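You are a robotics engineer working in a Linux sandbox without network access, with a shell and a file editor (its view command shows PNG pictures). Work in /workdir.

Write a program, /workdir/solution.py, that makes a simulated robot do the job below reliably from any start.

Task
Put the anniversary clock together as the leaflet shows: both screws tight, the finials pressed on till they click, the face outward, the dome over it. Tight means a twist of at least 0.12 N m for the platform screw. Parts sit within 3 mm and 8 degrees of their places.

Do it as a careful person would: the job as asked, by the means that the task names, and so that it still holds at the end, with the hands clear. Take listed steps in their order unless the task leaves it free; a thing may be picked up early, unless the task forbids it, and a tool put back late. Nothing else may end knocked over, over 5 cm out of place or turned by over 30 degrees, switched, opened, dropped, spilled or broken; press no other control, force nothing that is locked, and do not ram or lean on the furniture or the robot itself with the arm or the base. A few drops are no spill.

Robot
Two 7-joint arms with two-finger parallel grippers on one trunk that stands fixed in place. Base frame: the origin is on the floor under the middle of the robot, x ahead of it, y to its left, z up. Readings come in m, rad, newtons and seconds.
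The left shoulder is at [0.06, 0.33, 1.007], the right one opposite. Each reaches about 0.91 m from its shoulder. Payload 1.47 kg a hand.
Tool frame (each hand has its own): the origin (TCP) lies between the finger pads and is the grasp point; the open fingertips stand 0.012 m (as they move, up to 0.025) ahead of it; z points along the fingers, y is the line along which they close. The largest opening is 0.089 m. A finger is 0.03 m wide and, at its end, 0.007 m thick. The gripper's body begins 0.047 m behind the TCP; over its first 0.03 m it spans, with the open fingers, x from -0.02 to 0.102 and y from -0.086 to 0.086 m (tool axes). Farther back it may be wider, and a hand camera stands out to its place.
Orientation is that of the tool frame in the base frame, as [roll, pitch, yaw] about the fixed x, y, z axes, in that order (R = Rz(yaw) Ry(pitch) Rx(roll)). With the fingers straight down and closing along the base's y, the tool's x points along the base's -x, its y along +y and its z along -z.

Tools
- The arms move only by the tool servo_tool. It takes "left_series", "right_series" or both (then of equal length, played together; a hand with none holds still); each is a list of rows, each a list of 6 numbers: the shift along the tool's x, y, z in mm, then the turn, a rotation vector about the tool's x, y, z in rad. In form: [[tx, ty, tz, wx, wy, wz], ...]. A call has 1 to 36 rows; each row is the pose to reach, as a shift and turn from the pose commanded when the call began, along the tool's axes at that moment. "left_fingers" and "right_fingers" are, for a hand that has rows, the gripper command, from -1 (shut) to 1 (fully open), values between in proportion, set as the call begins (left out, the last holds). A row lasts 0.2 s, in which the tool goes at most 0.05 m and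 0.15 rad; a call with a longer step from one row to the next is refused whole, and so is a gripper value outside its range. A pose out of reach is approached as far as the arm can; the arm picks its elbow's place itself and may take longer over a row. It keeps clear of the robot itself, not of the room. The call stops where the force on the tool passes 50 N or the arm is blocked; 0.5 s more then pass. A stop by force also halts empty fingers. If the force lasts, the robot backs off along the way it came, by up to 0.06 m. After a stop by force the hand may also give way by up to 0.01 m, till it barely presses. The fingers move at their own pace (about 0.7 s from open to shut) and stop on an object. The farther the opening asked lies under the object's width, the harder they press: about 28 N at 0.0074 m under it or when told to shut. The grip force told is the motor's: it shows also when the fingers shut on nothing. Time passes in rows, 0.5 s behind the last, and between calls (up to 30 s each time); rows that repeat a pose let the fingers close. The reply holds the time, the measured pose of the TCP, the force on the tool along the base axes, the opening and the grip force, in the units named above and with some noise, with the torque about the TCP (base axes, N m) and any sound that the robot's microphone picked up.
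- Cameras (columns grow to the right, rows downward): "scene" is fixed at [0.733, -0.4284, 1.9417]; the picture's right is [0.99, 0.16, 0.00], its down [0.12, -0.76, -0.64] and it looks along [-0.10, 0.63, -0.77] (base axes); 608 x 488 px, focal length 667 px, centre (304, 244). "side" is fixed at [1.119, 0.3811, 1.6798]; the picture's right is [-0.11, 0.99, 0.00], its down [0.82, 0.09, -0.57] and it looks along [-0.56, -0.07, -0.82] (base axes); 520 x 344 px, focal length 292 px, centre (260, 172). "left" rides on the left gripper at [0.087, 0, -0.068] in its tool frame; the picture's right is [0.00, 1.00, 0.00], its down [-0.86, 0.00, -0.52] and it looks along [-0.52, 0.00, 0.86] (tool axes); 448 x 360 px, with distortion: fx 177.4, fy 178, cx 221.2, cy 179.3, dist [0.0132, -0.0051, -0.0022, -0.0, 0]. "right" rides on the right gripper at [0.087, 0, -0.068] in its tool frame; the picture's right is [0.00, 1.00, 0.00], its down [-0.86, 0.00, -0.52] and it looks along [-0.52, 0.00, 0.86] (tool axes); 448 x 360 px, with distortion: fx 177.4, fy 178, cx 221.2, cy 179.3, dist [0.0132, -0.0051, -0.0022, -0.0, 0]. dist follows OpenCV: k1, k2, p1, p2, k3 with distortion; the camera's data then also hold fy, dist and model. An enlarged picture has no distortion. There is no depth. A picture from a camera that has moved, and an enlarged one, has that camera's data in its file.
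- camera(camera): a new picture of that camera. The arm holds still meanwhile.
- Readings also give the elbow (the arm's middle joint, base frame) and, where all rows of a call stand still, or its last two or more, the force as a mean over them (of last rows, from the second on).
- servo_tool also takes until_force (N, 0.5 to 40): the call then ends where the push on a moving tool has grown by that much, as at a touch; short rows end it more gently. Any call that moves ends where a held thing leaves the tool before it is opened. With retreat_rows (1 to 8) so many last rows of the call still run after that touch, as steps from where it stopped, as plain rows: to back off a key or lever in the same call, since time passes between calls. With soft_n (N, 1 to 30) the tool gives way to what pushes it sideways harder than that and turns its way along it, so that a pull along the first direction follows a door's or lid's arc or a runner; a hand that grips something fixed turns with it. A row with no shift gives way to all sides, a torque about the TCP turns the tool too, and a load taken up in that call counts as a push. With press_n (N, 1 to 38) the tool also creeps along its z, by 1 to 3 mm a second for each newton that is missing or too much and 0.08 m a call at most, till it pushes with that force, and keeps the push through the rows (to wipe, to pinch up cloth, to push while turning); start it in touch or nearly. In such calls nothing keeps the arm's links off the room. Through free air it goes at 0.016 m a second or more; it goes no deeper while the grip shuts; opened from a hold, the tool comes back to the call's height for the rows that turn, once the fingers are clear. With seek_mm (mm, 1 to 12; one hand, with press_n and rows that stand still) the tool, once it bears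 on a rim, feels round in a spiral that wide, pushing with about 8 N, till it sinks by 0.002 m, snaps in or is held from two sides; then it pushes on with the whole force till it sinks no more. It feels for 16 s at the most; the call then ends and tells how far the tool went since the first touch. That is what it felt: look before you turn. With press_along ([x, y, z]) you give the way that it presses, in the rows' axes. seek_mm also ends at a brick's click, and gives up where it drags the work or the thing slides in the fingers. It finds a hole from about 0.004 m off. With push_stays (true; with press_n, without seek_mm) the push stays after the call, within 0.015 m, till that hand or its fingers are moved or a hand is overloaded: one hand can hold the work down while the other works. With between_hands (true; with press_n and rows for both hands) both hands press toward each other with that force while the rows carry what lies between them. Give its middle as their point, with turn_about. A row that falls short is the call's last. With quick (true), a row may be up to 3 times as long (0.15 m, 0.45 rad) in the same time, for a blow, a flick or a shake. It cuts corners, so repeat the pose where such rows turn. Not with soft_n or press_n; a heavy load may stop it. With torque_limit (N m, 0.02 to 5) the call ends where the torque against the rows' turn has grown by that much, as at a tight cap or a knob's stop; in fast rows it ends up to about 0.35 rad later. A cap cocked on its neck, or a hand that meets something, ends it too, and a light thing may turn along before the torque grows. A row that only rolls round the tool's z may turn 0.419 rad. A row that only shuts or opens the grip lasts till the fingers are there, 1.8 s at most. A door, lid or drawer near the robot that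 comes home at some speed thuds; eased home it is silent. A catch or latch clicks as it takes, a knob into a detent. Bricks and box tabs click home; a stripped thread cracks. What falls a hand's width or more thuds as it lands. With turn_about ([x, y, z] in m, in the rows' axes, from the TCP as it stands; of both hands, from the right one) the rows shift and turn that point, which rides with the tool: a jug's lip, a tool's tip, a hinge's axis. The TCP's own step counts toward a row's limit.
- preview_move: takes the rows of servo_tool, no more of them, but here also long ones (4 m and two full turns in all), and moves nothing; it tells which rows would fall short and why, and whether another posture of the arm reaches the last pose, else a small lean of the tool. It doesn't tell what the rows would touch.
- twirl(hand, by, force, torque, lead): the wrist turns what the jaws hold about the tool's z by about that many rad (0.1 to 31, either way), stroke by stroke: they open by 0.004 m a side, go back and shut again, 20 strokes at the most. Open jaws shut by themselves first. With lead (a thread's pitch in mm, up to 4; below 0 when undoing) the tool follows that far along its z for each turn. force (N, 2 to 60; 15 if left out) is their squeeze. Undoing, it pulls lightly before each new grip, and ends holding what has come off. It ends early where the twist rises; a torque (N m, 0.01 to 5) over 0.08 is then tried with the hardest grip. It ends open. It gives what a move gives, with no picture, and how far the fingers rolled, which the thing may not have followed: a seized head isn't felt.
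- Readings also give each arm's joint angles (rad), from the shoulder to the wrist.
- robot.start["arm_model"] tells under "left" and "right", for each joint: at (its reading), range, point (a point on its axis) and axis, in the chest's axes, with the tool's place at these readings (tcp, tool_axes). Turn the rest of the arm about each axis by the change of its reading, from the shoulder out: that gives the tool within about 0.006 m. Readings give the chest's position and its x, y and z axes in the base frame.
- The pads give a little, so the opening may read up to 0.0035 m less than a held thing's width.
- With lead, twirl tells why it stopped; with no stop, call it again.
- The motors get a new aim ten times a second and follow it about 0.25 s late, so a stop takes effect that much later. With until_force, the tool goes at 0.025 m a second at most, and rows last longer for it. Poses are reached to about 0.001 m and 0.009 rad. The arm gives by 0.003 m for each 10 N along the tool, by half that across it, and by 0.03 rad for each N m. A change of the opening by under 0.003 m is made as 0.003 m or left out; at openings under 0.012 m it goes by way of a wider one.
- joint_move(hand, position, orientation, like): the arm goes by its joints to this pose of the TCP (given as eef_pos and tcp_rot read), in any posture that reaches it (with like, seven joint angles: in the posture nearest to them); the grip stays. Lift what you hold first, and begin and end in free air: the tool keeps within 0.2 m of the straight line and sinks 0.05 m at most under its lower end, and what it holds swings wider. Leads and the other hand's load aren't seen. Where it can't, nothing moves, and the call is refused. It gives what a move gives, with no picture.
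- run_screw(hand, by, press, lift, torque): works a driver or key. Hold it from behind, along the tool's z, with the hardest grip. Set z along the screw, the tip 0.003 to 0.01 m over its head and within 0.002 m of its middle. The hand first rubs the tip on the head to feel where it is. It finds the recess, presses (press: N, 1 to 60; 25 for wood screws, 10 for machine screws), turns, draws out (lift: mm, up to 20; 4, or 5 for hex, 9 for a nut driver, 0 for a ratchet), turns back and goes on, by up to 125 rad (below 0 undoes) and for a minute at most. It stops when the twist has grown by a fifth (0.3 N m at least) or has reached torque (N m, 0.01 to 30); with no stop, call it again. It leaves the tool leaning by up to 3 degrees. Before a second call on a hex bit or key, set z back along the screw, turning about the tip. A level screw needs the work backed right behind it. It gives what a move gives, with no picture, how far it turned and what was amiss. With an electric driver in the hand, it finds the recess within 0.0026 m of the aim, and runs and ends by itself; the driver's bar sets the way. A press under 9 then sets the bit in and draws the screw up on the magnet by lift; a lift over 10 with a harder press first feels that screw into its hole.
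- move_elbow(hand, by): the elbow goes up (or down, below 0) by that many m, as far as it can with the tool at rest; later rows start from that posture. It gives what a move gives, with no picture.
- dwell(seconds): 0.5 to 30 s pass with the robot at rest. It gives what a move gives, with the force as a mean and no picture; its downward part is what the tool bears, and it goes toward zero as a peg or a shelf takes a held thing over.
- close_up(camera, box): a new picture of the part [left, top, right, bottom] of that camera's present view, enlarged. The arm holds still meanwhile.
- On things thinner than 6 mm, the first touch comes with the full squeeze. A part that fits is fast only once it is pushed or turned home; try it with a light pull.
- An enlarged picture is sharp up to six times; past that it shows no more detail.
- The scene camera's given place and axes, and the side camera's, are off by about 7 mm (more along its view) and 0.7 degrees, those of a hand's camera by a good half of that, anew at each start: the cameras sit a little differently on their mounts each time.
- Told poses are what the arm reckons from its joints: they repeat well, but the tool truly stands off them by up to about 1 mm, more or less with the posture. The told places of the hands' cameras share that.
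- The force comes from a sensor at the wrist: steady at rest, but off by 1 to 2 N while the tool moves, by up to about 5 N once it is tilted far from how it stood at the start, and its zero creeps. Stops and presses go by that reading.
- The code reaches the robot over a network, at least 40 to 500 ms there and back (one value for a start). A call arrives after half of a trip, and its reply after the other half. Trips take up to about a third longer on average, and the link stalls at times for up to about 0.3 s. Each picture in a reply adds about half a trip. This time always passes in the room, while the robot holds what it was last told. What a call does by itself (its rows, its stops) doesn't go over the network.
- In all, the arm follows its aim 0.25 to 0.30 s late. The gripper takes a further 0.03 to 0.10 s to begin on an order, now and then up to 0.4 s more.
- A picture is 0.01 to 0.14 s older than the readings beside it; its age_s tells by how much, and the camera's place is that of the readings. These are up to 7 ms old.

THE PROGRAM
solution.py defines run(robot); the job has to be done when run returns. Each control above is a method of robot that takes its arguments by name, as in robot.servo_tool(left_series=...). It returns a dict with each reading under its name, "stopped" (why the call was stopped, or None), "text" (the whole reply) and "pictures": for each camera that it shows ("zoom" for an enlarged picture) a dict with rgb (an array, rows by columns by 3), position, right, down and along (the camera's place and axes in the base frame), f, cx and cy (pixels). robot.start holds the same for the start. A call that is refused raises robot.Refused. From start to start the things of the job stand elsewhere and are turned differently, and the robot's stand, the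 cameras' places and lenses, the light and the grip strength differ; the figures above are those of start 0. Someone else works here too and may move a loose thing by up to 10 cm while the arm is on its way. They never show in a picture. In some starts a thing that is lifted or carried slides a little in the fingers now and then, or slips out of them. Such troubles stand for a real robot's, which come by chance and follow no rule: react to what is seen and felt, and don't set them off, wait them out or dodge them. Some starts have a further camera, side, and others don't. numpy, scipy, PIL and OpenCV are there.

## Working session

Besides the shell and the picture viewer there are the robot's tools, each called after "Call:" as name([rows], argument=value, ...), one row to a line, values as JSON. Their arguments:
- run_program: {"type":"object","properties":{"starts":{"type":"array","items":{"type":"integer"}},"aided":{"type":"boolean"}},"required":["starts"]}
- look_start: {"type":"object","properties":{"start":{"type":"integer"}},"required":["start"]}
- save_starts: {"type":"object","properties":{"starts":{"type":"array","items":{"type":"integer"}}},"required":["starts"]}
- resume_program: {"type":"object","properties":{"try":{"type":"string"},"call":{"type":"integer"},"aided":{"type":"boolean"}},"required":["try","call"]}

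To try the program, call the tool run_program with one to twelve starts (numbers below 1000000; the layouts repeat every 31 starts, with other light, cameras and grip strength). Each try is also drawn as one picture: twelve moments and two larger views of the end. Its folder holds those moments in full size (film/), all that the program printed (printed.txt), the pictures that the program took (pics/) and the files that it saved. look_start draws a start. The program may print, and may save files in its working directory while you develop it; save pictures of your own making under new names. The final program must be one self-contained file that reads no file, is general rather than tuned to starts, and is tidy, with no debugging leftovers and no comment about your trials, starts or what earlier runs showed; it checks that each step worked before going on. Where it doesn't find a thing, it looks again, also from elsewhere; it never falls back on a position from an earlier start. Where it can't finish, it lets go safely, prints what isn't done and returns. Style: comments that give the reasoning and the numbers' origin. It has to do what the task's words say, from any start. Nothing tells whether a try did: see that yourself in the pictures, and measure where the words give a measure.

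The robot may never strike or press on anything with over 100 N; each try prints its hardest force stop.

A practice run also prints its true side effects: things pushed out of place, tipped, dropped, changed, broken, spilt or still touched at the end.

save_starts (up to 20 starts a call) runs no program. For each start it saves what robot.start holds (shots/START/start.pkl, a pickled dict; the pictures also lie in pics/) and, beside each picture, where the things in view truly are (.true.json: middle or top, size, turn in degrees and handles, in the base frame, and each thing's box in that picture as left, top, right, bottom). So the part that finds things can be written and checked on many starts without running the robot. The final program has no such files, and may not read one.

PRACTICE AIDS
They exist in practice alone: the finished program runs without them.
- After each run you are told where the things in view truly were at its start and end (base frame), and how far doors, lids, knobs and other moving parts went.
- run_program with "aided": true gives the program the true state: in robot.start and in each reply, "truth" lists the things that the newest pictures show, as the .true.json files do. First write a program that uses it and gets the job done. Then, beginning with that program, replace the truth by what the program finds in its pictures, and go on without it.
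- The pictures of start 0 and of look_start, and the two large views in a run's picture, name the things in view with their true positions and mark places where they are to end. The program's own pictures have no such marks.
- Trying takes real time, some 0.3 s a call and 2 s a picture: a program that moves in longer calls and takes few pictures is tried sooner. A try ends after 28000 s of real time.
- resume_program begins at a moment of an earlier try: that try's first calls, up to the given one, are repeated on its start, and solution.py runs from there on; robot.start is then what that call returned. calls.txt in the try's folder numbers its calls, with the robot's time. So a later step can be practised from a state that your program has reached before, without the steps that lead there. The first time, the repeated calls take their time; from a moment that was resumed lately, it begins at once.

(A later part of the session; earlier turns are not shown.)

```bash
cd /workdir; cat src/h_hands.py
```

```text
# ---------------------------------------------------------------- looking, picking up and putting down

class Hands:
    def __init__(self, robot):
        self.robot, self.link = robot, Link(robot)
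        self.arms = [Arm(self.link, name) for name in HANDS]
        self.lens = {name: robot.start["pictures"][name] for name in HANDS}
        self.world = None

    # ------------------------------------------------------------ moving

    def room(self, arm, but=(), extra=None):
        """What is in this arm's way; unless told otherwise, the other hand is taken to be at rest."""
        return Room(self.world, [*but, *(arm.held or ())[:1]], [(HAND, self.other(arm).rest)] if extra is None else extra)

    def other(self, arm):
        return self.arms[arm is self.arms[0]]

    def move(self, arm, *stations, **options):
        why = arm.go(*stations, **options)
        if why:
            raise Stuck(f"the {arm.name} arm stopped: {why}")

    def cross_over(self, arm, goal, *then, opening=None):
        other = self.other(arm)
        beside = [(HAND, other.pose)] + [(thing.solid, other.pose @ pose) for thing, pose in filter(None, [other.held])]
        up, postures, down = route(arm, self.room(arm, extra=beside), goal, max(arm.opening, opening or 0))
        if up:
            self.move(arm, *up)
        for joints in postures:
            arm.swing_to(joints)
        self.move(arm, *down, *then, opening=opening)

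    def park(self, arm):
        if norm((arm.pose - arm.rest)[:3, 3]) > 0.02:
            self.cross_over(arm, arm.rest)

    def travel(self, arm, goal, *then, opening=None):
        self.park(self.other(arm))
        try:
            self.cross_over(arm, goal, *then, opening=opening)
        except Stuck as stuck:
            if "stopped" in str(stuck):
                raise
            self.park(arm)    # no way was found, and nothing touched: from the rest there may be one
            self.cross_over(arm, goal, *then, opening=opening)

    # ------------------------------------------------------------ pictures

    def enlarged(self, arm, centre, half):
        """An undistorted picture of a part of the hand camera's field: its centre and half its height in pixels."""
        size = np.array(self.lens[arm.name]["rgb"].shape[1::-1])
        half = np.clip(half, size[1] / 12, size[1] / 2) * size / size[1]
        centre = np.clip(centre, half, size - half)
        box = [int(round(v)) for v in (*(centre - half), *(centre + half))]
        # A picture is older than the pose told with it, so it only counts if the arm has not moved meanwhile.
        before = (arm.pose @ CAMERA_MOUNT)[:3, 3]
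        for _ in range(5):
            picture = self.robot.close_up(camera=arm.name, box=box)["pictures"]["zoom"]
            if norm(picture["position"] - before) < 0.35 * MM:
                break
            before = np.array(picture["position"])
        return picture

    def view(self, arm, picture):
        view = View(picture, arm.eye)
        view.hidden_by = [(fingers(arm.opening), view.tool)]
        return view

    def snap(self, arm, point, radius):
        lens = self.lens[arm.name]
        x, y, z = apply(inv(arm.pose @ CAMERA_MOUNT @ arm.eye.offset), point)
        scale = lens["f"] / max(z, 0.03)
        centre = np.array([lens["cx"] + x * scale, lens["cy"] + y * scale])
        return self.view(arm, self.enlarged(arm, centre, radius * scale * np.hypot(1, np.hypot(x, y) / z)))

    def panorama(self, arm):
        """The hand camera's field above the fingers, three times as sharp, from six enlarged pictures."""
        lens, whole = self.lens[arm.name], None
        height, width = lens["rgb"].shape[:2]
        for place in itertools.product((1 / 6, 3 / 6, 5 / 6), (1 / 6, 3 / 6)):
            tile = self.enlarged(arm, np.multiply(place, (width, height)), height / 6 + 3)
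            whole = whole or dict(tile, rgb=np.zeros((2 * height, 3 * width, 3), np.uint8),
                                  **{key: 3 * lens[key] for key in ("f", "cx", "cy")})
            s = whole["f"] / tile["f"]
            to_whole = np.array([[s, 0, whole["cx"] - s * tile["cx"]], [0, s, whole["cy"] - s * tile["cy"]]])
            cv2.warpAffine(tile["rgb"], to_whole, (3 * width, 2 * height), whole["rgb"], borderMode=cv2.BORDER_TRANSPARENT)
        return self.view(arm, whole)

    def vantage(self, arm, point, radius, earlier=(), distance=None, slant=0.6, bearings=(0, -0.35), facing=UP):
        """A pose from which the camera sees a place freely, and from another side than the earlier views.

        About 35 degrees off the vertical is best: from straight above, flat brass glares white.
        """
        room, out = self.room(arm), azimuth(point - arm.shoulder)
        tools = np.array([arm.posed(point, np.sin(lean) * level(out + side) - np.cos(lean) * UP, twist)
                          for lean, side in [(0, 0)] + list(itertools.product((0.3, 0.55, 0.8, 1.05), (-1, -0.5, 0, 0.5, 1)))
                          for twist in np.arange(-2.4, 2.5, 0.4)])
        options = []
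        for far, bearing in itertools.product((1, 1.25, 1.6, 2.1), bearings):
            way = far * (distance or max(0.15, 0.09 + 1.3 * radius))
            T = tools.copy()
            T[:, :3, 3] = point - T[:, :3, :3] @ apply(CAMERA_MOUNT, way * np.array([0, np.sin(bearing), np.cos(bearing)]))
            sight = (T @ CAMERA_MOUNT)[:, :3, 3] - point
            sight /= lengths(sight)[:, None]
            cost = (arm.strain(T) + 2 * np.abs(np.arccos(sight[:, 2]) - slant) + 1.5 * (far - 1)
                    + 0.5 * lengths(T[:, :3, 3] - arm.pose[:3, 3]) + 8 * np.maximum(0.35 - np.abs(sight @ facing), 0))
            cost[(T[:, 2, :3] @ hand_shape(FULL_OPENING)[1].T).min(1) + T[:, 2, 3] < self.world.unseen] = np.inf
            for view in earlier:
                cost += 3 * np.maximum(0.8 - np.arccos(np.clip(sight @ unit(view.pose[:3, 3] - point), -1, 1)), 0)
            options += [(c, pose, s, way) for c, pose, s in zip(cost, T, sight) if np.isfinite(c)]
        best = np.inf, None
        for cost, T, sight, way in sorted(options, key=lambda option: option[0]):
            if cost >= best[0]:
                break
            along = (room.coarse - point) @ sight
            aside = lengths(room.coarse - point - np.outer(along, sight))
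            cost += 2 * ((along > radius + 0.008) & (along < way) & (aside < min(radius, 0.02) + 0.006)).any()
            if (cost < best[0] and room.free(arm, T, FULL_OPENING if arm.held is None else arm.opening) > 0.015
                    and room.suits(arm, T)):
                best = cost, T
        if best[1] is None:
            raise Trouble("no place to look from")
        return best[1]

    def look(self, arm, point, radius, earlier=(), margin=0.012, **wishes):
        self.travel(arm, self.vantage(arm, point, radius, earlier, **wishes), opening=None if arm.held else FULL_OPENING)
        return self.snap(arm, point, radius + margin)

    def refit(self, thing, views, prior=FREE, reach=3 * MM, pose=None):
        """The thing's pose by these views, and how much of its outline they bear out."""
        others = self.world.near(thing.middle, thing.solid.radius + 0.06, [thing] + [a.held[0] for a in self.arms if a.held])
        guess = thing.pose if pose is None else pose
        pose, share = fit(thing.solid, guess, views, prior, others, reach)
        if thing.solid is DOME:    # from above, its thin ring is seen edge-on and hardly shows
            share = max(share, fit(KNOB, pose, views, belief([3e-4] * 3 + [1e-3] * 3), others, MM)[1])
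        if thing.solid is FACE and sum(dial_shows(view, pose, others) for view in views) < -0.08:
            share = 0.0
        if thing.kind.round:    # its spin doesn't show, and must not wander
            pose = pose @ turn(z=-to_row(inv(guess) @ pose)[5])
        return pose, share

    # ------------------------------------------------------------ picking up and putting down

    def pick(self, plan, views):
        arm, grip, thing = plan.arm, plan.grip, plan.thing
        spin = inv(thing.pose) @ plan.taken
        self.travel(arm, backed(plan.taken @ grip.pose, 0.04),
                    backed(plan.taken @ grip.pose, 0.022), opening=grip.width + plan.spare + 0.01)
        # A last look, for someone may have moved it meanwhile.
        view = self.snap(arm, thing.middle, thing.solid.radius + 0.008)
        pose, share = self.refit(thing, views + [view], self.resting_belief(thing.pose))
        _, there = self.refit(thing, [view], belief([3e-4] * 3 + [0.02] * 3), MM, pose)
        self.note("last look", thing, pose, [view], share, there)
        if there < 0.3:
            raise Trouble(f"the {thing.kind.name} is no longer where it was")
        thing.pose = pose
        goal = pose @ spin @ grip.pose
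        self.move(arm, backed(goal, 0.02), backed(goal, 0.012), opening=grip.width + plan.spare, step=0.008)
        self.grasp(plan, pose @ spin)
        self.move(arm, backed(arm.aim, 0.012), backed(arm.aim, 0.04), step=0.012)

    def grasp(self, plan, pose):
        """The last stretch to a part that has this pose, and the grip."""
        arm, grip, thing, goal = plan.arm, plan.grip, plan.thing, pose @ plan.grip.pose
        grip.cost += 0.7    # unless it works now, another grip is tried next
        if arm.go(goal, step=2 * MM, until_force=4) and norm(arm.pose[:3, 3] - goal[:3, 3]) > 2 * MM:
            raise Trouble(f"the fingers met something on their way to the {thing.kind.name}")
        arm.grip(0 if grip.rough else max(grip.width - 0.008, 0))
        self.note("grip", thing.kind.name, grip.width, arm.opening, to_row(inv(goal) @ arm.pose) * 1000)
        if grip.rough:
            grip.width = max(arm.opening, 4 * MM)
        if abs(arm.opening - grip.width) > (4.5 if thing.solid is SCREWDRIVER else 2) * MM:    # its handle isn't round
            raise Trouble(f"the fingers closed to {arm.opening / MM:.1f} mm on the {thing.kind.name}")
        grip.cost -= 0.7
        # The pads centre the part and square it up; only its place and lean in their plane stay as they were.
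        at_point = inv(grip.pose) @ shift(*grip.point)
        at_point[:3, :3] = np.eye(3)
        error = to_row(inv(at_point) @ inv(arm.pose) @ goal @ at_point) * [1, 0, 1, 0, 1, 0]
        arm.gripped = at_point @ from_row(error) @ inv(at_point) @ inv(grip.pose)
        arm.held, arm.plan, arm.width = (thing, arm.gripped), plan, arm.opening

    def meeting(self, giver, plan):
        """A pose of the held part that suits both hands, and its spin in the taking one.

        It lies low, off the clock and well inside the table's edge, so that little would come of it if the part fell.
        """
        taker, room, options = plan.arm, self.room(giver, extra=()), []
        driver, rim = plan.thing.solid is SCREWDRIVER, ConvexHull(self.world.top).equations
        turns = np.concatenate([frame([0, 0, 0], np.sin(tilt) * level(s * bearing) + np.cos(tilt) * UP, UP) @ ROUND
                                for tilt in ((0.6, 0.8, 1.0) if driver else (0.8, 1.0, 1.2, 1.4))
                                for bearing in (1.6, 2.0, 2.4) for s in SIDES])
        for *place, height in itertools.product((0.46, 0.54, 0.62, 0.68, 0.74), np.arange(-0.12, 0.29, 0.08), (0.14, 0.2, 0.26, 0.34)):
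            poses, inside = shift(*place, self.world.table + height) @ turns, -(rim[:, :2] @ place + rim[:, 2]).max()
            risk = 4 * height + 8 * max(0.18 - inside, 0) + 15 * max(0.15 - norm(place - self.base.middle[:2]), 0)
            for spin in spins(4) if driver else spins(4)[1::2]:    # the driver's handle has four flats
                hands = (giver, poses @ inv(giver.held[1])), (taker, poses @ spin @ plan.grip.pose)
                cost = sum(np.maximum(arm.strain(T), arm.strain(T @ shift(z=-0.08))) + T[:, 2, 2]
                           + np.where(T[:, 1, 2] * arm.shoulder[1] < -0.1, 0, np.inf) for arm, T in hands)
                options += [(cost[k] + risk, poses[k], spin) for k in np.argsort(cost)[:12:3] if np.isfinite(cost[k])]
        for _, pose, spin in sorted(options, key=lambda option: option[0]):
            if all(room.free(arm, T, 0.05) > 0.015 and room.suits(arm, T)
                   for arm, at in ((giver, pose @ inv(giver.held[1])), (taker, pose @ spin @ plan.grip.pose))
                   for T in (at, at @ shift(z=-0.08))):
                self.note("meeting", pose[:3, 3] * 1000, pose[:3, 2], _)
                return pose, spin
        raise Trouble("no place where the hands can meet")

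    def hand_over(self, giver):
        plan = giver.plan.passes_to
        taker, (pose, spin) = plan.arm, self.meeting(giver, plan)
        self.travel(giver, pose @ inv(giver.held[1]))
        (self.sight_blade if plan.thing.solid is SCREWDRIVER else self.feel_hold)(giver)
        pose = giver.pose @ giver.held[1] @ spin
        self.cross_over(taker, *[pose @ plan.grip.pose @ shift(z=-back) for back in (0.08, 0.035)], opening=plan.grip.width + 0.016)
        try:
            self.grasp(plan, self.sight_offer(plan, pose) if plan.thing.solid is SCREW else pose)
            plan.passes_to = giver.plan
        finally:    # one hand keeps it, whatever happens
            free = giver if taker.held else taker
            free.held = None
            free.grip(free.opening + 0.016)
            self.move(free, free.aim @ shift(z=-0.08), step=0.015)
        return taker

    def sight_offer(self, plan, pose):
        """The two arms disagree by a millimetre or two, so the taking hand looks at the screw from two sides."""
        arm, giver, views = plan.arm, self.other(plan.arm), []
        for aside, back, opening in ((-0.06, 0.03, 0.04), (0, 0.008, 0.02)):
            self.move(arm, pose @ plan.grip.pose @ shift(aside, 0, -back), opening=opening, step=0.015)
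            views.append(self.snap(arm, apply(pose, SCREW.middle), 0.014))
        prior, behind = belief([0.002] * 3 + [0.03, 0.03, 1e-3]), [(fingers(giver.opening), giver.pose)]
        seen, share = max((fit(SCREW, pose @ shift(*np.multiply(off, 1.2 * MM)), views, prior, behind, 1.5 * MM)
                           for off in [np.zeros(3), *np.eye(3), *-np.eye(3)]), key=lambda fitted: fitted[1])
        self.note("offer", plan.thing, seen, views, share, to_row(inv(pose) @ seen) * 1000)
        if share < 0.4:
            raise Trouble("the screw does not show in the other hand")
        pose = shift(*apply(seen, plan.grip.point) - apply(pose, plan.grip.point)) @ pose
        self.move(arm, pose @ plan.grip.pose @ shift(z=-0.008), opening=plan.grip.width + OPEN_BY)
        return pose

    def put_back(self, arm, look=True):
        if arm.plan.grip in FROM_BEHIND:
            arm = self.hand_over(arm)
        self.set_down(arm, arm.plan.taken, look)

    @staticmethod
    def resting_belief(pose):
        return FLAT if abs(pose[2, 2]) > 0.99999 else FREE

    def pads(self, arm):
        """The tool's axes at the pinched place, in the held part's frame."""
< truncated lines 253-303 >
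...aim, 0.01), backed(arm.aim, 0.04), step=0.015)

    def set_down(self, arm, pose, look=True):
        def tool(height):
            return raised(pose @ inv(arm.held[1]), height)

        self.travel(arm, tool(0.03), tool(0.014))
        if look and not arm.plan.grip.rough:
            self.in_hand(arm)
        self.move(arm, tool(0.012))
        lowest = apply(pose, arm.held[0].solid.points)
        aloft = (lowest[:, 2] - self.world.ground(lowest)).min() > 0.004 and arm.held[0].solid is WEIGHT
        why = arm.go(tool(0 if aloft else -0.003), step=1.5 * MM, until_force=3)
        self.note("set down", bool(why), (arm.pose[:3, 3] - tool(0)[:3, 3]) * 1000)
        self.let_go(arm)

    def free_hands(self):
        """After a trouble: put back what a hand still holds, and get the fingers up and away from the work."""
        self.world.doubt()
        for arm in self.arms:
            with contextlib.suppress(Trouble):
                if arm.held:
                    self.feel_hold(arm)
            with contextlib.suppress(Trouble):
                if arm.held:
                    self.put_back(arm, look=False)
        for arm in self.arms:
            with contextlib.suppress(Trouble):
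                if arm.held:    # no way back: let it down where it is
                    arm.go(raised(arm.aim, self.world.table - arm.aim[2, 3]), step=4 * MM, until_force=3)
                    self.let_go(arm)
            with contextlib.suppress(Trouble):
                if arm.aim[2, 3] < self.world.table + 0.22:
                    arm.held = None
                    arm.grip(arm.opening + OPEN_BY)
                    arm.go(backed(arm.aim, 0.04), step=0.01)

    def note(self, *what):
        pass


# ---------------------------------------------------------------- taking stock

DESK = 0.74     # a desk's usual height; only for the first search, after which it is measured


class Scout(Hands):
    def __init__(self, robot):
        super().__init__(robot)
        self.base, self.vantages, self.sightings = None, {}, []
        self.blanks = []    # places where a close look did not bear out a find

    def glance(self):
        """Find the boards roughly, with all cameras as they stand."""
        pictures = self.robot.start["pictures"]
        for _ in range(3):
            poses = find_boards([View(picture, Eye()) for picture in pictures.values()], DESK + BOARD_THICK)
            if poses:
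                self.world = World(DESK)
                self.world.boards = [Thing(solid, T) for solid, T in zip((LEFT_BOARD, RIGHT_BOARD), poses)]
                self.settle_in()
                return
            pictures = {name: self.robot.camera(camera=name)["pictures"][name] for name in pictures}
        raise Trouble("the two boards are nowhere to be seen")

    def settle_in(self):
        """Each hand rests above everything, and as far to its own side as the walls allow.

        Where the robot stands askew to the table, the nearer arm has room behind it, back to the other shoulder.
        """
        ahead = [apply(inv(self.world.centre), arm.shoulder)[1] for arm in self.arms]
        for arm, own in zip(self.arms, ahead):
            arm.rear += max(own - min(ahead) - 0.1, 0)
            rests = [arm.posed(arm.shoulder + 0.4 * level(np.sign(arm.shoulder[1]) * bearing) + 0.2 * UP, -UP, 0)
                     for bearing in np.arange(0.3, -0.45, -0.1)]
            arm.rest = max(rests, key=lambda T: min(self.room(arm, extra=()).free(arm, T, FULL_OPENING), 0.015))

    def nearer_arm(self, point):
        return min(self.arms, key=lambda arm: norm(arm.shoulder - point))

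    def sight_fingers(self, arm, opening):
        """The fingers are the camera's best yardstick: they stand at a known place, right where the work is."""
        arm.grip(opening)
        view = self.snap(arm, apply(arm.pose, [0, 0, 0.008]), opening / 2 + 0.022)
        (solid, pose), view.hidden_by = view.hidden_by[0], []
        self.sightings.append(Sighting(solid, pose, belief([1e-5] * 6), [view]))

    def overview(self, afresh):
        """Two panoramas of each third of the table; afresh, from other sides than the last ones."""
        views, thirds = [], [apply(self.world.centre, [along, 0.02, 0]) for along in (-0.28, 0, 0.28)]
        for k in sorted(range(3), key=lambda k: min(norm(thirds[k] - arm.pose[:3, 3]) for arm in self.arms)):
            arm, earlier = self.nearer_arm(thirds[k]), self.vantages.get(k, [])[-2:] if afresh else []
            for opening in (0.05, 0.02):
                vantage = self.vantage(arm, thirds[k], 0.02, earlier, distance=0.42, slant=0.4, bearings=(-0.25,))
                self.travel(arm, vantage, opening=FULL_OPENING)
                views.append(self.panorama(arm))
                earlier.append(views[-1])
                if k not in self.vantages:
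                    self.sight_fingers(arm, opening)
            self.vantages[k] = earlier
        return views

    def measure_boards(self, views):
        world = self.world
        poses = find_boards(views, world.table + BOARD_THICK) or [board.pose for board in world.boards]
        prior = belief([0.02, 0.02, 1e-4 if self.base else 0.02, 1e-3, 1e-3, 0.1])
        if self.base:
            for board, pose in zip(world.boards, poses):
                board.pose = fit(board.solid, pose, views, prior, reach=0.012, rounds=6)[0]
            return
        boards = [Sighting(board.solid, pose, prior, views) for board, pose in zip(world.boards, poses)]
        calibrate(boards, 0.014)
        self.sightings += boards
        calibrate(self.sightings, 0.006)
        # A board's dark side blends with its edge, which makes it seem a millimetre lower than it is.
        self.set_table(np.mean([board.pose[2, 3] for board in boards]) + MM - BOARD_THICK, boards)
        around = np.vstack([apply(board.pose, 1.15 * board.solid.cloud) for board in boards])
        for eye in {view.eye for view in views}:
            samples = [view.tones[..., 2][tuple(pixels[view.inside(pixels)].astype(int).T[::-1])]
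                       for view in views if view.eye is eye for pixels in [view.project(around)]]
            eye.table_red = np.percentile(np.concatenate(samples), 40)

    def set_table(self, height, boards):
        self.world.table = height
        for board, seen in zip(self.world.boards, boards):
            board.pose = raised(seen.pose, height + BOARD_THICK - seen.pose[2, 3])

    def sight_base(self, base):
        """The base's pose by three close views. Only its rods and what is on them tell its turn, so every turn is tried."""
        arm, views = self.nearer_arm(base.middle), []
        for _ in range(3):
            views.append(self.look(arm, base.middle, 0.075, views))
        load = [(thing.solid, inv(base.pose) @ thing.pose) for thing in self.world.parts if thing.host]
        upper = Solid([Piece(apply(T, piece.points) / MM, piece.stuff)
                       for solid, T in [(RODS, np.eye(4))] + load for piece in solid.pieces])
        near = self.world.near(base.middle, 0.15, [thing for thing in self.world.parts if thing.host or thing is base])
        pose, share = fit(DISC, upright(base.pose), views, belief([0.005] * 3 + [1e-3] * 3), near, 4 * MM)
        if share < 0.4:
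            raise Trouble("the base is not where it was")
        pose, share = max((fit(upper, pose @ turn(z=yaw), views, belief([2e-4] * 3 + [1e-3, 1e-3, 0.1]), [(DISC, pose)], rounds=3)
                           for yaw in np.radians(np.arange(-90, 90, 6))), key=lambda fitted: fitted[1])
        self.note("base turn", Thing(upper, pose), pose, views, share, to_row(inv(base.pose) @ pose) * 1000)
        if share < 0.3:
            raise Trouble("the base's rods are not to be seen")
        return pose, views

    def adopt_base(self, base):
        """The close views of the base also settle the table's height and the rest of the camera's offset."""
        pose, views = self.sight_base(base)
        self.sightings.append(Sighting(BASE, pose, belief([0.005, 0.005, 0.005, 1e-3, 1e-3, 0.1]), views))
        calibrate(self.sightings, 2 * MM)
        base.pose = self.sightings[-1].pose
        self.set_table(base.pose[2, 3], self.sightings[-3:-1])
        self.base = base

    def follow_base(self, pose, noise):
        """Believe a new pose of the base only if it differs by more than the noise of the views that gave it."""
        ends = [(s * ROD * MM, 0, 0) for s in SIDES]
        if lengths((apply(pose, ends) - apply(self.base.pose, ends))[:, :2]).max() > noise:
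            self.world.shift_with_load(self.base, raised(pose, self.base.pose[2, 3] - pose[2, 3]))

    def survey(self, afresh=False):
        """Find anew where everything is; only what is already fitted on the base is kept."""
        world = self.world
        world.doubt()
        views = self.overview(afresh)
        self.measure_boards(views)
        self.take_stock(views)
        if len(world.parts) < sum(kind.count for kind in KINDS.values()) or not world.scenery:
            self.take_stock(views + self.overview(True))
        if not (world.scenery and self.loose(KINDS["base"]) and any(thing.solid is DOME for thing in world.parts)):
            raise Trouble("the base, the dome or the leaflet is nowhere to be seen")
        world.unseen = 0.0
        if self.base:
            self.follow_base(self.sight_base(self.base)[0], MM)
        else:
            self.adopt_base(self.loose(KINDS["base"])[0])

    def take_stock(self, views):
        world = self.world
        coarse = Search(world, views, world.centre[:3, 3], 0.7, 4 * MM)
        world.top = coarse.table_top()
        coarse.keep_to(world.top)
        for board in world.boards:
            coarse.explain(board)
        world.scenery = list(filter(None, [coarse.leaflet()])) or world.scenery
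        world.parts = [thing for thing in world.parts if thing.host]
        search = Search(world, views, world.centre[:3, 3], 0.6, 1.5 * MM)
        search.keep_to(world.top, *world.scenery)
        for thing in world.boards + world.scenery:
            search.explain(thing, 2 * MM if thing in world.boards else 8 * MM)

        base = next(search.parts([KINDS["base"]]), None)
        if self.base:
            if base:    # its turn doesn't show from afar
                self.follow_base(shift(*(base.pose - self.base.pose)[:3, 3]) @ self.base.pose, 3 * MM)
            base = self.base
        world.parts += [base] if base else []
        for thing in world.parts:
            search.explain(thing)
        dome = search.dome()
        small = [kind for name, kind in KINDS.items() if name not in ("base", "dome")]
        for thing in itertools.chain(filter(None, [dome]), search.parts(small)):
            world.parts.append(thing)
            search.explain(thing)
        # Finds beyond the kit's count are glints or shadows: the least clear go, and those that failed a close look.
        for kind in small:
            found = sorted((thing for thing in world.parts if thing.kind is kind), key=self.credit, reverse=True)
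            for thing in found[kind.count:]:
                world.parts.remove(thing)
        self.note("survey", views)

    def credit(self, thing):
        return thing.share + 9 * bool(thing.host) - 0.3 * sum(norm(thing.middle - place) < 0.01 for place in self.blanks)

    def loose(self, kind):
        return [thing for thing in self.world.parts if thing.kind is kind and not thing.host]

    def examine(self, arm, thing):
        """Settle a part's pose from two sides, and from a third if those leave doubt."""
        views = []
        for enough in (None, 0.62, 0.4):
            views.append(self.look(arm, thing.middle, thing.solid.radius, views,
                                   facing=thing.pose[:3, 1] if thing.solid is FACE else UP))
            if enough:
                pose, share = self.likeliest_pose(thing, views)
                self.note("examine", thing, pose, views, share)
                if share > enough or share > 0.4 and thing.solid.radius > 0.02:
                    thing.pose = pose
                    return views
        self.blanks.append(thing.middle)
        raise Trouble(f"the {thing.kind.name} is not where it was")

    def likeliest_pose(self, thing, views):
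        """Try the other ways of lying too, which look alike from afar."""
        def merit(fitted):
            points = apply(fitted[0], thing.solid.points)
            ground = self.world.ground(points.mean(0) + [(x, y, 0) for x in (-0.006, 0.006) for y in (-0.006, 0.006)]).min()
            # A screw's plain underside is little more than the flange's rim, which fits an upright screw as well.
            plain = thing.solid is SCREW and fitted[0][2, 2] < -0.9
            return fitted[1] - 100 * max(ground - 1.5 * MM - points[:, 2].min(), 0) - 0.1 * plain

        kind, turns = thing.kind, spins(2) if thing.solid is FACE else spins(1)
        pose, _ = max((self.refit(thing, views, reach=4 * MM, pose=raised(thing.pose @ spin, lift))
                       for lift in (0, 0.006, -0.006) for spin in turns), key=merit)
        middle = pose @ shift(*thing.solid.middle)
        rivals = [pose, thing.pose]
        if kind.name in ("weight", "screw"):
            rivals += [shift(*middle[:3, 3] - apply(T, thing.solid.middle)) @ T for T in rough_poses(kind, 3)]
            places = [thing.middle, middle[:3, 3]]
            if len(views) > 2:    # two views left doubt, so search more widely
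                places += [thing.middle + 3.5 * MM * level(way) for way in np.arange(6) * np.pi / 3]
            rivals += [self.refit(thing, views, self.resting_belief(T), 3 * MM, shift(*place[:2], self.world.ground(place)) @ T)[0]
                       for T in rough_poses(kind, 3) for place in places]
        elif kind.name == "movement":
            rivals.append(middle @ turn(z=np.pi) @ shift(*-thing.solid.middle))
        elif kind.name == "platform":    # its faces differ only by the pins, which can't fail to show if they are on top
            down, up = sorted((pose, pose @ shift(z=PLATFORM_THICK * MM) @ turn(x=np.pi)), key=lambda T: T[2, 2])
            pins = fit(PLATE_PINS, up, views, belief([5e-4] * 3 + [0.01] * 3), [(PLATE, up)], 1.5 * MM)[1]
            self.note("pins", pins)
            rivals = [up if pins > 0.35 else down]
        pose, share = max((self.refit(thing, views, self.resting_belief(T), 1.5 * MM, T) for T in rivals), key=merit)
        # A part that stands nearly upright stands quite upright, unless that fits clearly worse.
        if abs(pose[2, 2]) > 0.99:
            about = shift(*apply(pose, thing.solid.middle))
            level_pose = about @ swing(np.sign(pose[2, 2]) * pose[:3, 2], UP) @ inv(about) @ pose
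            level_pose, level_share = self.refit(thing, views, FLAT, MM, level_pose)
            if level_share > share - 0.04:
                pose, share = level_pose, level_share
        return pose, merit((pose, share))
```

```bash
cd /workdir; sed -n 229,418p src/i_job.py
```

```text
                    best = min(best, (cost, (arm, path[2], path[-1])), key=lambda pair: pair[0])
        self.note("sweep", best[0])
        return best[1]

    def stowing_plan(self, arms, driver):
        grips, home = driver.kind.grips, self.world.boards[1].pose @ self.cradle
        return cheapest(best_plan(driver, self.takes(arm, driver, grips),
                                  Stances(arm, self.room(arm, [driver]), grips, home @ ROUND, 0.03, LET_GO_BY))
                        for arm in arms)


class Fitter(Planner):
    HARD = 7    # a plan's cost from which it has several tight spots

    def take(self, things, planning, clearings=2):
        """Choose a part and a grip, look closely, choose the grip again by what was seen, and pick the part up."""
        if not things:
            raise Trouble("the part is nowhere to be seen")
        first = planning(self.arms, things)
        thing = first.thing or things[0]
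        views = self.examine(first.arm or self.nearer_arm(thing.middle), thing)
        if thing.solid is SCREWDRIVER and self.cradle is None:
            self.cradle = inv(self.world.boards[1].pose) @ thing.pose
        plan = planning([first.arm], [thing]) if first.arm else first
        if plan.cost > first.cost + 1 or not plan.arm:
            plan = planning(self.arms, [thing])
        other = clearings and plan.cost > self.HARD and self.hindrance(thing, planning, plan.cost)
        if other:
            aside = self.take([other], lambda arms, _: self.aside_plan(arms, other, thing), 0)
            self.set_down(aside.arm, aside.put)
            return self.take([thing], planning, clearings - 1)
        if not plan.arm:
            if thing.solid.radius < 0.02:
                self.sweep_out(thing)
            raise Trouble(f"no hand can take the {thing.kind.name} as it lay")
        self.latest = plan
        self.pick(plan, views)
        return self.hand_over(plan.arm).plan if plan.passes_to else plan

    def sweep_out(self, thing):
        sweep = self.sweep_plan(thing)
        if sweep:
            arm, first, last = sweep
            self.travel(arm, raised(first, 0.04), raised(first, 0.02), opening=0)
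            why = arm.go(first, last, step=3 * MM, until_force=4)
            self.note("swept", why, (arm.pose - last)[:3, 3] * 1000)
            self.move(arm, raised(arm.aim, 0.04), step=0.015)

    def bring(self, seats):
        """One carry: to one of these like seats, or to a place for a better grip."""
        if len(self.loose(seats[0].kind)) < len(seats) and self.search_seats(seats):
            return
        if seats[0].kind.name == "platform":
            self.sight_rods()
        plan = self.take(self.loose(seats[0].kind), lambda arms, things: self.plan(arms, things, seats))
        if plan.seat:
            self.insert(plan.arm, plan.seat)
            self.detours = 0
        else:
            self.set_down(plan.arm, plan.put)
            self.detours += 1

    def search_seats(self, seats):
        """A part that is missing from the table may have dropped onto its place. Returns whether one sits there well."""
        for seat in seats:
            goal, views = self.goal(seat), []
            thing = part(seat.kind.name, goal)
            for _ in range(2):
                views.append(self.look(self.nearer_arm(thing.middle), thing.middle, thing.solid.radius + 0.004, views))
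            thing.pose, share = max((self.refit(thing, views, FREE, 2 * MM, raised(goal, lift))
                                     for lift in np.arange(0, min(seat.entry, 0.012) + 0.003, 0.003)), key=lambda fitted: fitted[1])
            self.note("on seat", thing, thing.pose, views, share, to_row(inv(goal) @ thing.pose) * 1000)
            if share > 0.55 and all(norm(other.middle - thing.middle) > 0.005 for other in self.loose(seat.kind)):
                self.world.parts.append(thing)
                off = (thing.pose - goal)[:3, 3]
                if (norm(off[:2]) < 1.2 * MM and angle(thing.pose[:3, 2], UP) < 0.1
                        and off[2] < (SHANK + 0.3 if seat in self.screws else 2) * MM):
                    thing.pose, thing.host, seat.thing = goal, self.host(seat), thing
                    return True
        return False

    def glimpse(self, arm, point, radius):
        view = self.snap(arm, point, radius)
        view.hidden_by += [(thing.solid, view.tool @ pose) for thing, pose in filter(None, [arm.held])]
        return view

    def measure_host(self, arm, seat):
        """Fit what this seat is on in the held part's own view, so that the camera's errors cancel."""
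        base, host = self.base, self.host(seat)
        if host.solid in (BASE, PENDULUM):    # from higher seats the base is hidden
            # Only its rods tell how the round base is turned, and the pillars hide them.
            bare = not any(other.thing for other in self.seats if other.kind.name == "pillar")
            self.follow(arm, base, [0, 0, 0.035], 0.085, [0.002, 0.002, 2e-4, 1e-3, 1e-3, 0.02 if bare else 5e-4])
        if host is not base:
            doubt = [6e-4, 6e-4, 2e-4, 0.003, 0.003, 0.06] if host.solid is PENDULUM else [0.001, 0.001, 2e-4, 0.003, 0.003, 0.02]
            self.follow(arm, host, host.solid.middle * [1, 1, 0.7], host.solid.radius * 0.85, doubt)

    def follow(self, arm, thing, place, radius, doubt):
        view = self.glimpse(arm, apply(thing.pose, place), radius)
        pose, share = self.refit(thing, [view], belief(doubt), 2.5 * MM)
        self.note("host", thing, pose, [view], share, to_row(inv(thing.pose) @ pose) * 1000)
        if share < 0.27:
            raise Trouble(f"the {thing.kind.name} is not where it was")
        self.world.shift_with_load(thing, pose)

    def sight_mark(self, arm, seat):
        """By how much a seat's pin, its rod's end or the screw in that is off its believed place; None if it doesn't show."""
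        solid, guess = FINIAL_PIN if seat.kind.name == "finial" else SCREW if seat.snug else ROD_END, self.goal(seat)
        view = self.glimpse(arm, apply(guess, solid.middle), 0.015)
        prior = belief([0.002, 0.002, 1e-5, 1e-4, 1e-4, 1e-4])
        pose, share = max((fit(solid, shift(x, y) @ guess, [view], prior, reach=1.5 * MM)
                           for x in (0, -0.002, 0.002) for y in (0, -0.002, 0.002)), key=lambda fitted: fitted[1])
        self.note("mark", Thing(solid, guess), pose, [view], share, (pose - guess)[:3, 3] * 1000)
        return (pose - guess)[:3, 3] if share > 0.5 else None

    def aim_at(self, arm, seats):
        """Correct the clock's place by a close look at one rod or pin, and its turn too by a look at both rods."""
        offs = [self.sight_mark(arm, seat) for seat in seats]
        if any(off is None for off in offs):
            raise Trouble(f"the {seats[0].kind.name}'s place is not where it was")
        across = (self.goal(seats[-1]) - self.goal(seats[0]))[:3, 3]
        yaw = np.cross(across, offs[-1] - offs[0])[2] / (2 * ROD * MM) ** 2
        self.world.shift_with_load(self.base, shift(*np.mean(offs, axis=0)) @ self.base.pose @ turn(z=yaw))

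    def sight_rods(self):
        """With an empty hand right over the clock, both rods show between the fingers."""
        top = apply(self.base.pose, [0, 0, ROD_TOP * MM + 0.04])
        arm, T = min(((arm, frame(top, -UP, s * self.base.pose[:3, 0])) for arm in self.arms for s in SIDES),
                     key=lambda pair: pair[0].strain(pair[1], 1) + norm(pair[0].pose[:3, 3] - top))
        self.travel(arm, T, opening=FULL_OPENING)
        self.measure_host(arm, self.screws[0])
        self.aim_at(arm, self.screws)

    def line_up(self, arm, goal):
        """Come straight down to a pose. The joints stick by up to 0.7 mm, but hardly sideways after such a move."""
        thing, pose = arm.held
        ends = apply(pose, [(s * ROD * MM * (thing.solid is PLATFORM), 0, 0) for s in SIDES])
        for patience in (0.25, 0.3, 0.35, 0.45, 0.6):
            self.move(arm, raised(goal, 0.008), goal, step=0.008)
            off = apply(arm.pose, ends) - apply(goal, ends)
            self.note("line up", off[0] * 1000)
            if lengths(off[:, :2]).max() < patience * MM:
                break

    def insert(self, arm, seat):
        thing, name, spin = arm.held[0], seat.kind.name, inv(raised(self.goal(seat), seat.release)) @ arm.plan.put

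        def tool(height):
            return shift(*nudge[:2], height) @ self.goal(seat) @ spin @ inv(arm.held[1])

        def look():
            self.in_hand(arm)
            self.measure_host(arm, seat)
            if name in ("screw", "finial"):
                self.aim_at(arm, [seat])

        nudge = np.zeros(3)
        self.travel(arm, tool(seat.clear + 0.025), tool(seat.clear + 0.012))
        self.link.sounds = ""
        if seat.clear > seat.entry:
            look()
            self.line_up(arm, tool(seat.clear + 0.003))
            self.move(arm, tool(seat.entry + 0.012), step=5 * MM, until_force=5)
        # Holes and pins have about 0.6 mm of play; after two misses, places that far aside are tried all round.
        for nudge in [nudge, nudge] + [0.7 * MM * level(k * np.pi / 3) for k in (0, 3, 1, 4, 2, 5)]:
            look()
            self.line_up(arm, tool(seat.entry + 0.003))
            self.feel_hold(arm)
            if (self.stand if name == "screw" else self.lower)(arm, seat, tool):
                break
            self.move(arm, raised(arm.aim, seat.entry + 0.012 - self.short_by(arm, tool)), step=0.008)
        else:
            self.move(arm, tool(seat.clear + 0.025), step=0.015)
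            raise Trouble(f"the {name} does not go onto its place")
        self.let_go(arm)
        thing.pose, thing.host, seat.thing = self.goal(seat) @ spin, self.host(seat), thing
        seat.snug = name == "finial" and self.link.clicked
        if name != "screw":
            self.confirm(arm, seat)

    @staticmethod
    def short_by(arm, tool):
        return arm.pose[2, 3] - tool(0)[2, 3]

    def lower(self, arm, seat, tool):
        """Down onto the seat: gently, then firmly enough for a chamfer to guide the part, then feeling round.

        A part that is well on its pin or in its socket counts as put on: let go, it finds its own way down,
        while lifting it again would pull out what it is stuck on.
        """
```

```bash
cd /workdir; sed -n 252,305p src/h_hands.py; cat src/e_arm.py
```

```text
        """The tool's axes at the pinched place, in the held part's frame."""
        return inv(arm.gripped) @ shift(*apply(arm.gripped, arm.plan.grip.point))

    @staticmethod
    def feel_hold(arm):
        thing = arm.held[0]
        if arm.opening < max(arm.plan.grip.width - 7 * MM, MM):    # the fingers have closed on nothing
            arm.held = None
        if abs(arm.opening - arm.width) > (4 if thing.solid is SCREWDRIVER else 2.5) * MM or not arm.held:
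            raise Trouble(f"the {thing.kind.name} has slipped")

    def in_hand(self, arm):
        """Look at the held part, and allow for any slide in the fingers."""
        if arm.held[0].solid is SCREWDRIVER:
            return self.sight_blade(arm)
        self.feel_hold(arm)
        thing, pose, pads = arm.held[0], arm.gripped, self.pads(arm)
        view = self.snap(arm, apply(arm.pose @ pose, thing.solid.middle), thing.solid.radius + 0.008)
        held, reach = view.tool @ pose, 1.5 * MM + 0.03 * thing.solid.radius
        seen, share = self.refit(thing, [view], belief([4e-4, 2e-4, 8e-4, 0.005, 0.01, 0.005], pads), reach, held)
        if share < 0.55:
            # It may have slid down or swung. One view shows little of that, so it has to fit clearly better.
            prior = belief([8e-4, 2e-4, 15e-4, 0.008, 0.04, 0.008], pads)
            slid = max((self.refit(thing, [view], prior, reach, backed(held @ pads, -drop * MM) @ turn(y=lean) @ inv(pads))
                        for drop in (0, 3, 6, 9) for lean in (0, 0.12, -0.12)), key=lambda fitted: fitted[1])
            if slid[1] > max(share + 0.18, 0.66):
                seen, share = slid
                arm.gripped = inv(view.tool) @ seen
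        if share < 0.25:
            raise Trouble(f"the {thing.kind.name} does not sit in the fingers as it was taken")
        self.note("in hand", thing, seen, [view], share, to_row(inv(pads) @ inv(pose) @ inv(view.tool) @ seen @ pads) * 1000)
        arm.held = thing, inv(view.tool) @ seen

    def sight_blade(self, arm):
        """The screwdriver may have swung between the pads; its blade shows best by how much."""
        self.feel_hold(arm)
        (driver, before), pads = arm.held, self.pads(arm)
        view = self.snap(arm, apply(arm.pose @ before, BLADE.middle), 0.02)
        prior, held = belief([1e-4, 1e-4, 1e-4, 0.02, 0.04, 0.02], pads), view.tool @ before
        guesses = [held @ pads @ turn(x, y) @ inv(pads) for x in (-0.015, 0.015) for y in np.arange(-0.12, 0.13, 0.03)]
        pose, share = max((fit(BLADE, T, [view], prior, [(HANDLE, T)], 2 * MM, spacing=3) for T in guesses),
                          key=lambda fitted: fitted[1] - 10 * norm((fitted[0] - held)[:3, 3]))
        self.note("blade", Thing(BLADE, pose), pose, [view], share, (pose - held)[:3, 3] * 1000)
        if share < 0.42:
            raise Trouble("the driver's blade is not where it should be")
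        arm.held = driver, inv(view.tool) @ pose

    def let_go(self, arm):
        (thing, pose), arm.held = arm.held, None
        thing.pose = arm.pose @ pose
        arm.grip(max(arm.plan.grip.width, arm.opening) + LET_GO_BY)
        self.move(arm, backed(arm.aim, 0.01), backed(arm.aim, 0.04), step=0.015)

    def set_down(self, arm, pose, look=True):
# ---------------------------------------------------------------- the arms

UPPER_ARM, FOREARM = 0.298, 0.351
ARM_SPAN = 0.636    # shoulder to wrist with the elbow nearly straight (0.649 at the very most)
STRAIGHT_ELBOW = 0.58   # the fourth joint's angle 3 mm short of that
WRIST_LIMIT = 2.85  # the last joint stops a little short of half a turn to each side
WRIST_BACK = -0.85  # bent farther back than this, joint_move may take another posture, with the elbow swung out low
ELBOW_ASIDE = 0.9   # the third joint's angle up to which the elbow stays well above the table
STICK = 0.3 * MM    # scatter of the tool round its commanded place, as the joints stick


class Trouble(Exception):
    """A step did not work; the caller looks again and tries anew."""


class Stuck(Trouble):
    """The arm did not get where it was to go."""


def cross(a, b):
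    return np.stack([a[..., 1] * b[..., 2] - a[..., 2] * b[..., 1], a[..., 2] * b[..., 0] - a[..., 0] * b[..., 2],
                     a[..., 0] * b[..., 1] - a[..., 1] * b[..., 0]], -1)


def lengths(v):
    return np.sqrt((v * v).sum(-1))


def between(A, B, step):
    """Poses along the straight way from A to B, at most that far and 0.13 rad apart."""
    row = to_row(inv(A) @ B)
    n = int(max(norm(row[:3]) / step, norm(row[3:]) / 0.13)) + 1
    return [A @ from_row(row * k / n) for k in range(1, n + 1)]


class Arm:
    def __init__(self, link, name):
        self.link, self.name, self.eye = link, name, Eye()
        self.shoulder = np.array(link.reply["chest position"]) + [0.06, 0.33 if name == "left" else -0.33, 0]
        self.held = None    # (thing, its pose in the tool frame)
        self.plan = None    # by which it was taken
        self.gripped = None     # its pose when it was taken or had last slid; each look starts from there anew
        self.width = 0.0    # as read when it was taken
        self.rest = None    # where it waits while the other one works
        self.rear = 0.035   # how far the elbow may go behind the shoulder
        self.aim, self.doubt = self.pose, STICK ** 2
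        self.model = {key: np.array(value, float) for key, value in link.robot.start["arm_model"][name].items()}
        self.chest = shift(*link.reply["chest position"])

    def reading(self, key):
        return np.array(self.link.reply[f"{self.name}_{key}"], float)

    @property
    def pose(self):
        T = shift(*self.reading("eef_pos"))
        T[:3, :3] = Rotation.from_euler("xyz", self.reading("tcp_rot")).as_matrix()
        return T

    @property
    def opening(self):
        return float(np.clip(self.reading("gripper_width"), 0, FULL_OPENING))

    # The wrist's last two axes cross 247 mm behind the TCP, and the forearm ends 76 mm aside from there.
    def wrist(self, T):
        z = T[..., :3, 2]
        hub = T[..., :3, 3] - 0.247 * z
        aside = hub - self.shoulder
        aside = aside - z * (aside * z).sum(-1, keepdims=True)
        return hub - 0.076 * aside / np.maximum(lengths(aside), 1e-6)[..., None]

    def neutral_x(self, position, z):
        """Where the tool's x points with the last joint at zero: away from the shoulder, swung along with z."""
        out = (position - 0.247 * z - self.shoulder) * [1, 1, 0]
        out = out / lengths(out)[..., None]
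        return out - (z - UP) * ((out * z).sum(-1) / np.maximum(1 - z[..., 2], 1e-6))[..., None]

    def twist(self, T):
        z, x = T[..., :3, 2], T[..., :3, 0]
        u = self.neutral_x(T[..., :3, 3], z)
        return np.arctan2((cross(u, x) * z).sum(-1), (u * x).sum(-1))

    def strain(self, T, slack=0):
        """How awkward each pose is for this arm; infinite where it can't be taken.

        Plans keep off the limits; slack (up to 1) gives that margin back, for poses that came out a little off.
        """
        wrist, twist = self.wrist(T), np.abs(self.twist(T))
        span, out = lengths(wrist - self.shoulder), lengths((wrist - self.shoulder)[..., :2])
        inward = -(T[..., :2, 2] * (wrist - self.shoulder)[..., :2]).sum(-1) / out
        # The room behind the robot is out of sight and may be tight, so the elbow stays over the robot's own stand.
        bend = np.arccos(np.clip((UPPER_ARM ** 2 + span ** 2 - FOREARM ** 2) / (2 * UPPER_ARM * span), -1, 1))
        back = -UPPER_ARM * np.cos(np.arctan2((wrist - self.shoulder)[..., 2], out) + bend)
        possible = ((span < ARM_SPAN + 0.008 * slack) & (out > 0.19 - 0.02 * slack) & (twist < WRIST_LIMIT + 0.1 * slack)
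                    & (inward < 0.8 + 0.1 * slack) & (T[..., 2, 2] < 0.1 + 0.1 * slack) & (back < self.rear + 0.03 * slack))
        return np.where(possible, np.maximum(span - 0.6, 0) * 12 + 0.08 * twist + np.maximum(twist - 2.3, 0)
                        + np.maximum(0.26 - out, 0) * 10 + np.maximum(inward, 0), np.inf)

    def posed(self, position, z, twist):
        position, z = np.asarray(position, float), unit(z)
        return frame(position, z, self.neutral_x(position, z)) @ turn(z=twist)

    def chain(self, joints):
        """The tool's pose at these joint angles, and a point and the direction of each joint's axis."""
        T, points, axes = self.chest, [], []
        for point, axis, angle_from_model in zip(self.model["point"], self.model["axis"], joints - self.model["at"]):
            points.append(apply(T, point))
            axes.append(T[:3, :3] @ axis)
            T = T @ shift(*point) @ turn(*unit(axis) * angle_from_model) @ shift(*-point)
        x, _, z = self.model["tool_axes"]
        return T @ frame(self.model["tcp"], z, x), np.array(points), np.array(axes)

    def solve(self, T, joints, pulls=(0, 0, 0)):
        """The least change of the joints that gives a pose, which is how rows are followed; None if it is out of reach.

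        Each pull is a step that also draws the elbow up, the forearm's roll to zero and all joints off their limits.
        """
        low, high = self.model["range"].T
        low = np.where(np.arange(7) == 3, STRAIGHT_ELBOW, low)
        margin = np.minimum(np.minimum(joints - low, high - joints) - 0.02, 0.1 if any(pulls) else 0.03)
        for pull in pulls:
            tool, points, axes = self.chain(joints)
            error = np.r_[T[:3, 3] - tool[:3, 3], 0.3 * to_row(T @ inv(tool))[3:]]
            J = np.vstack([cross(axes, tool[:3, 3] - points).T, 0.3 * axes.T])
            wish = 3 * (np.clip(joints, low + 0.3, high - 0.3) - joints) - joints * [0, 0, 0.3, 0, 0.5, 0, 0]
            wish[:3] += 9 * cross(axes[:3], points[3] - points[:3])[:, 2]
            wish *= pull
            step = wish + J.T @ np.linalg.solve(J @ J.T + 1e-4 * np.eye(6), error - J @ wish)
            joints = joints + step / max(norm(step) / 0.4, 1)
        return joints if norm(error) < 3 * MM and (np.minimum(joints - low, high - joints) > margin).all() else None

    def posture(self, T):
        """The handiest joint angles for a pose, or None."""
        out = self.wrist(T) - self.shoulder
        lean = np.arctan2(T[:3, 2] @ unit(out * [1, 1, 0]), -T[2, 2])
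        mirror = self.model["axis"][0, 2]
        guess = np.array([mirror * azimuth(out), 0.5, 0, 1.8, 0, 0.8 - lean, mirror * self.twist(T)])
        guesses = [guess]
        if T[2, 2] > -0.1:    # a level hand that points sideways needs the forearm rolled a quarter turn
            guesses += [np.r_[guess[:4], 1.4 * s, 1.5, last] for s in SIDES for last in (-1.5, 1.5)]
        for guess in guesses:
            joints = self.solve(T, guess, [0.55] * 26 + [0.2] * 2 + [0] * 3)
            if joints is not None and joints[5] > WRIST_BACK and abs(joints[2]) < ELBOW_ASIDE:
                return joints
        return None

    def swing_to(self, joints):
        T = self.chain(joints)[0]
        with warnings.catch_warnings():    # at a pitch of 90 degrees any of the equal sets of angles will do
            warnings.simplefilter("ignore")
            angles = Rotation.from_matrix(T[:3, :3]).as_euler("xyz").tolist()
        why = self.use("joint_move", hand=self.name, position=T[:3, 3].tolist(), orientation=angles, like=joints.tolist())
        if why:
            raise Stuck(f"the {self.name} arm stopped: {why}")

    def play(self, poses, opening=None, **options):
        """Go through the poses. Returns why the arm stopped short, or None.

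        Rows count from the commanded pose, which isn't told. The tool scatters round it, so it is carried
        on from call to call and drawn toward each reading: the more, the longer the way that led there.
        """
        poses = list(poses)
        if opening is not None:
            options[f"{self.name}_fingers"] = float(np.clip(2 * opening / FULL_OPENING - 1, -1, 1))
        while poses:
            here, doubt, rows = inv(self.aim), self.doubt, []
            while poses and len(rows) < 36:
                row = to_row(here @ poses[0])
                rows.append([float(v) for v in row * [1000, 1000, 1000, 1, 1, 1]])
                last = poses.pop(0)
            why = self.use("servo_tool", **{f"{self.name}_series": rows}, **options)
            if why:
                return why
            off = to_row(inv(last) @ self.pose)
            if "press_n" not in options and norm(off[:3]) < 3 * MM:
                doubt += (0.003 * norm((here @ last)[:3, 3])) ** 2 + 1e-8
                trust = doubt / (doubt + STICK ** 2)
                self.aim, self.doubt = last @ from_row(off * np.repeat([trust, 0.35], 3)), (1 - trust) * doubt
        return None

    def use(self, tool, **arguments):
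        why = self.link.call(tool, **arguments)
        self.aim, self.doubt = self.pose, STICK ** 2
        if self.held and "left the tool" in (why or ""):
            thing, self.held = self.held[0], None
            raise Trouble(f"the {thing.kind.name} slipped out of the {self.name} hand")
        return why

    def go(self, *stations, opening=None, step=0.04, **options):
        poses = [self.aim]
        for T in stations:
            poses += between(poses[-1], T, step)
        return self.play(poses[1:] + poses[-1:], opening, **options)

    def nudge(self, way):
        """Shift the commanded pose, however far a push holds the tool off it."""
        row = [float(v) for v in way @ self.pose[:3, :3] / MM] + [0, 0, 0]
        self.use("servo_tool", **{f"{self.name}_series": [row, row]})

    def grip(self, opening):
        self.play([self.aim], opening)


class Link:
    """The robot, and the newest readings that it gave."""

    def __init__(self, robot):
        self.robot, self.reply, self.sounds = robot, robot.start, ""

    def call(self, tool, **arguments):
        """Run a tool that moves; returns why it ended early, or None."""
        try:
            self.reply = getattr(self.robot, tool)(**arguments)
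        except self.robot.Refused as refusal:
            raise Stuck(f"{tool} was refused: {refusal}")
        self.sounds += str(self.reply.get("heard", ""))
        return self.reply["stopped"] or next((key for key in self.reply if "out of reach" in key), None)

    @property
    def clicked(self):
        return "snap" in self.sounds or "click" in self.sounds
```

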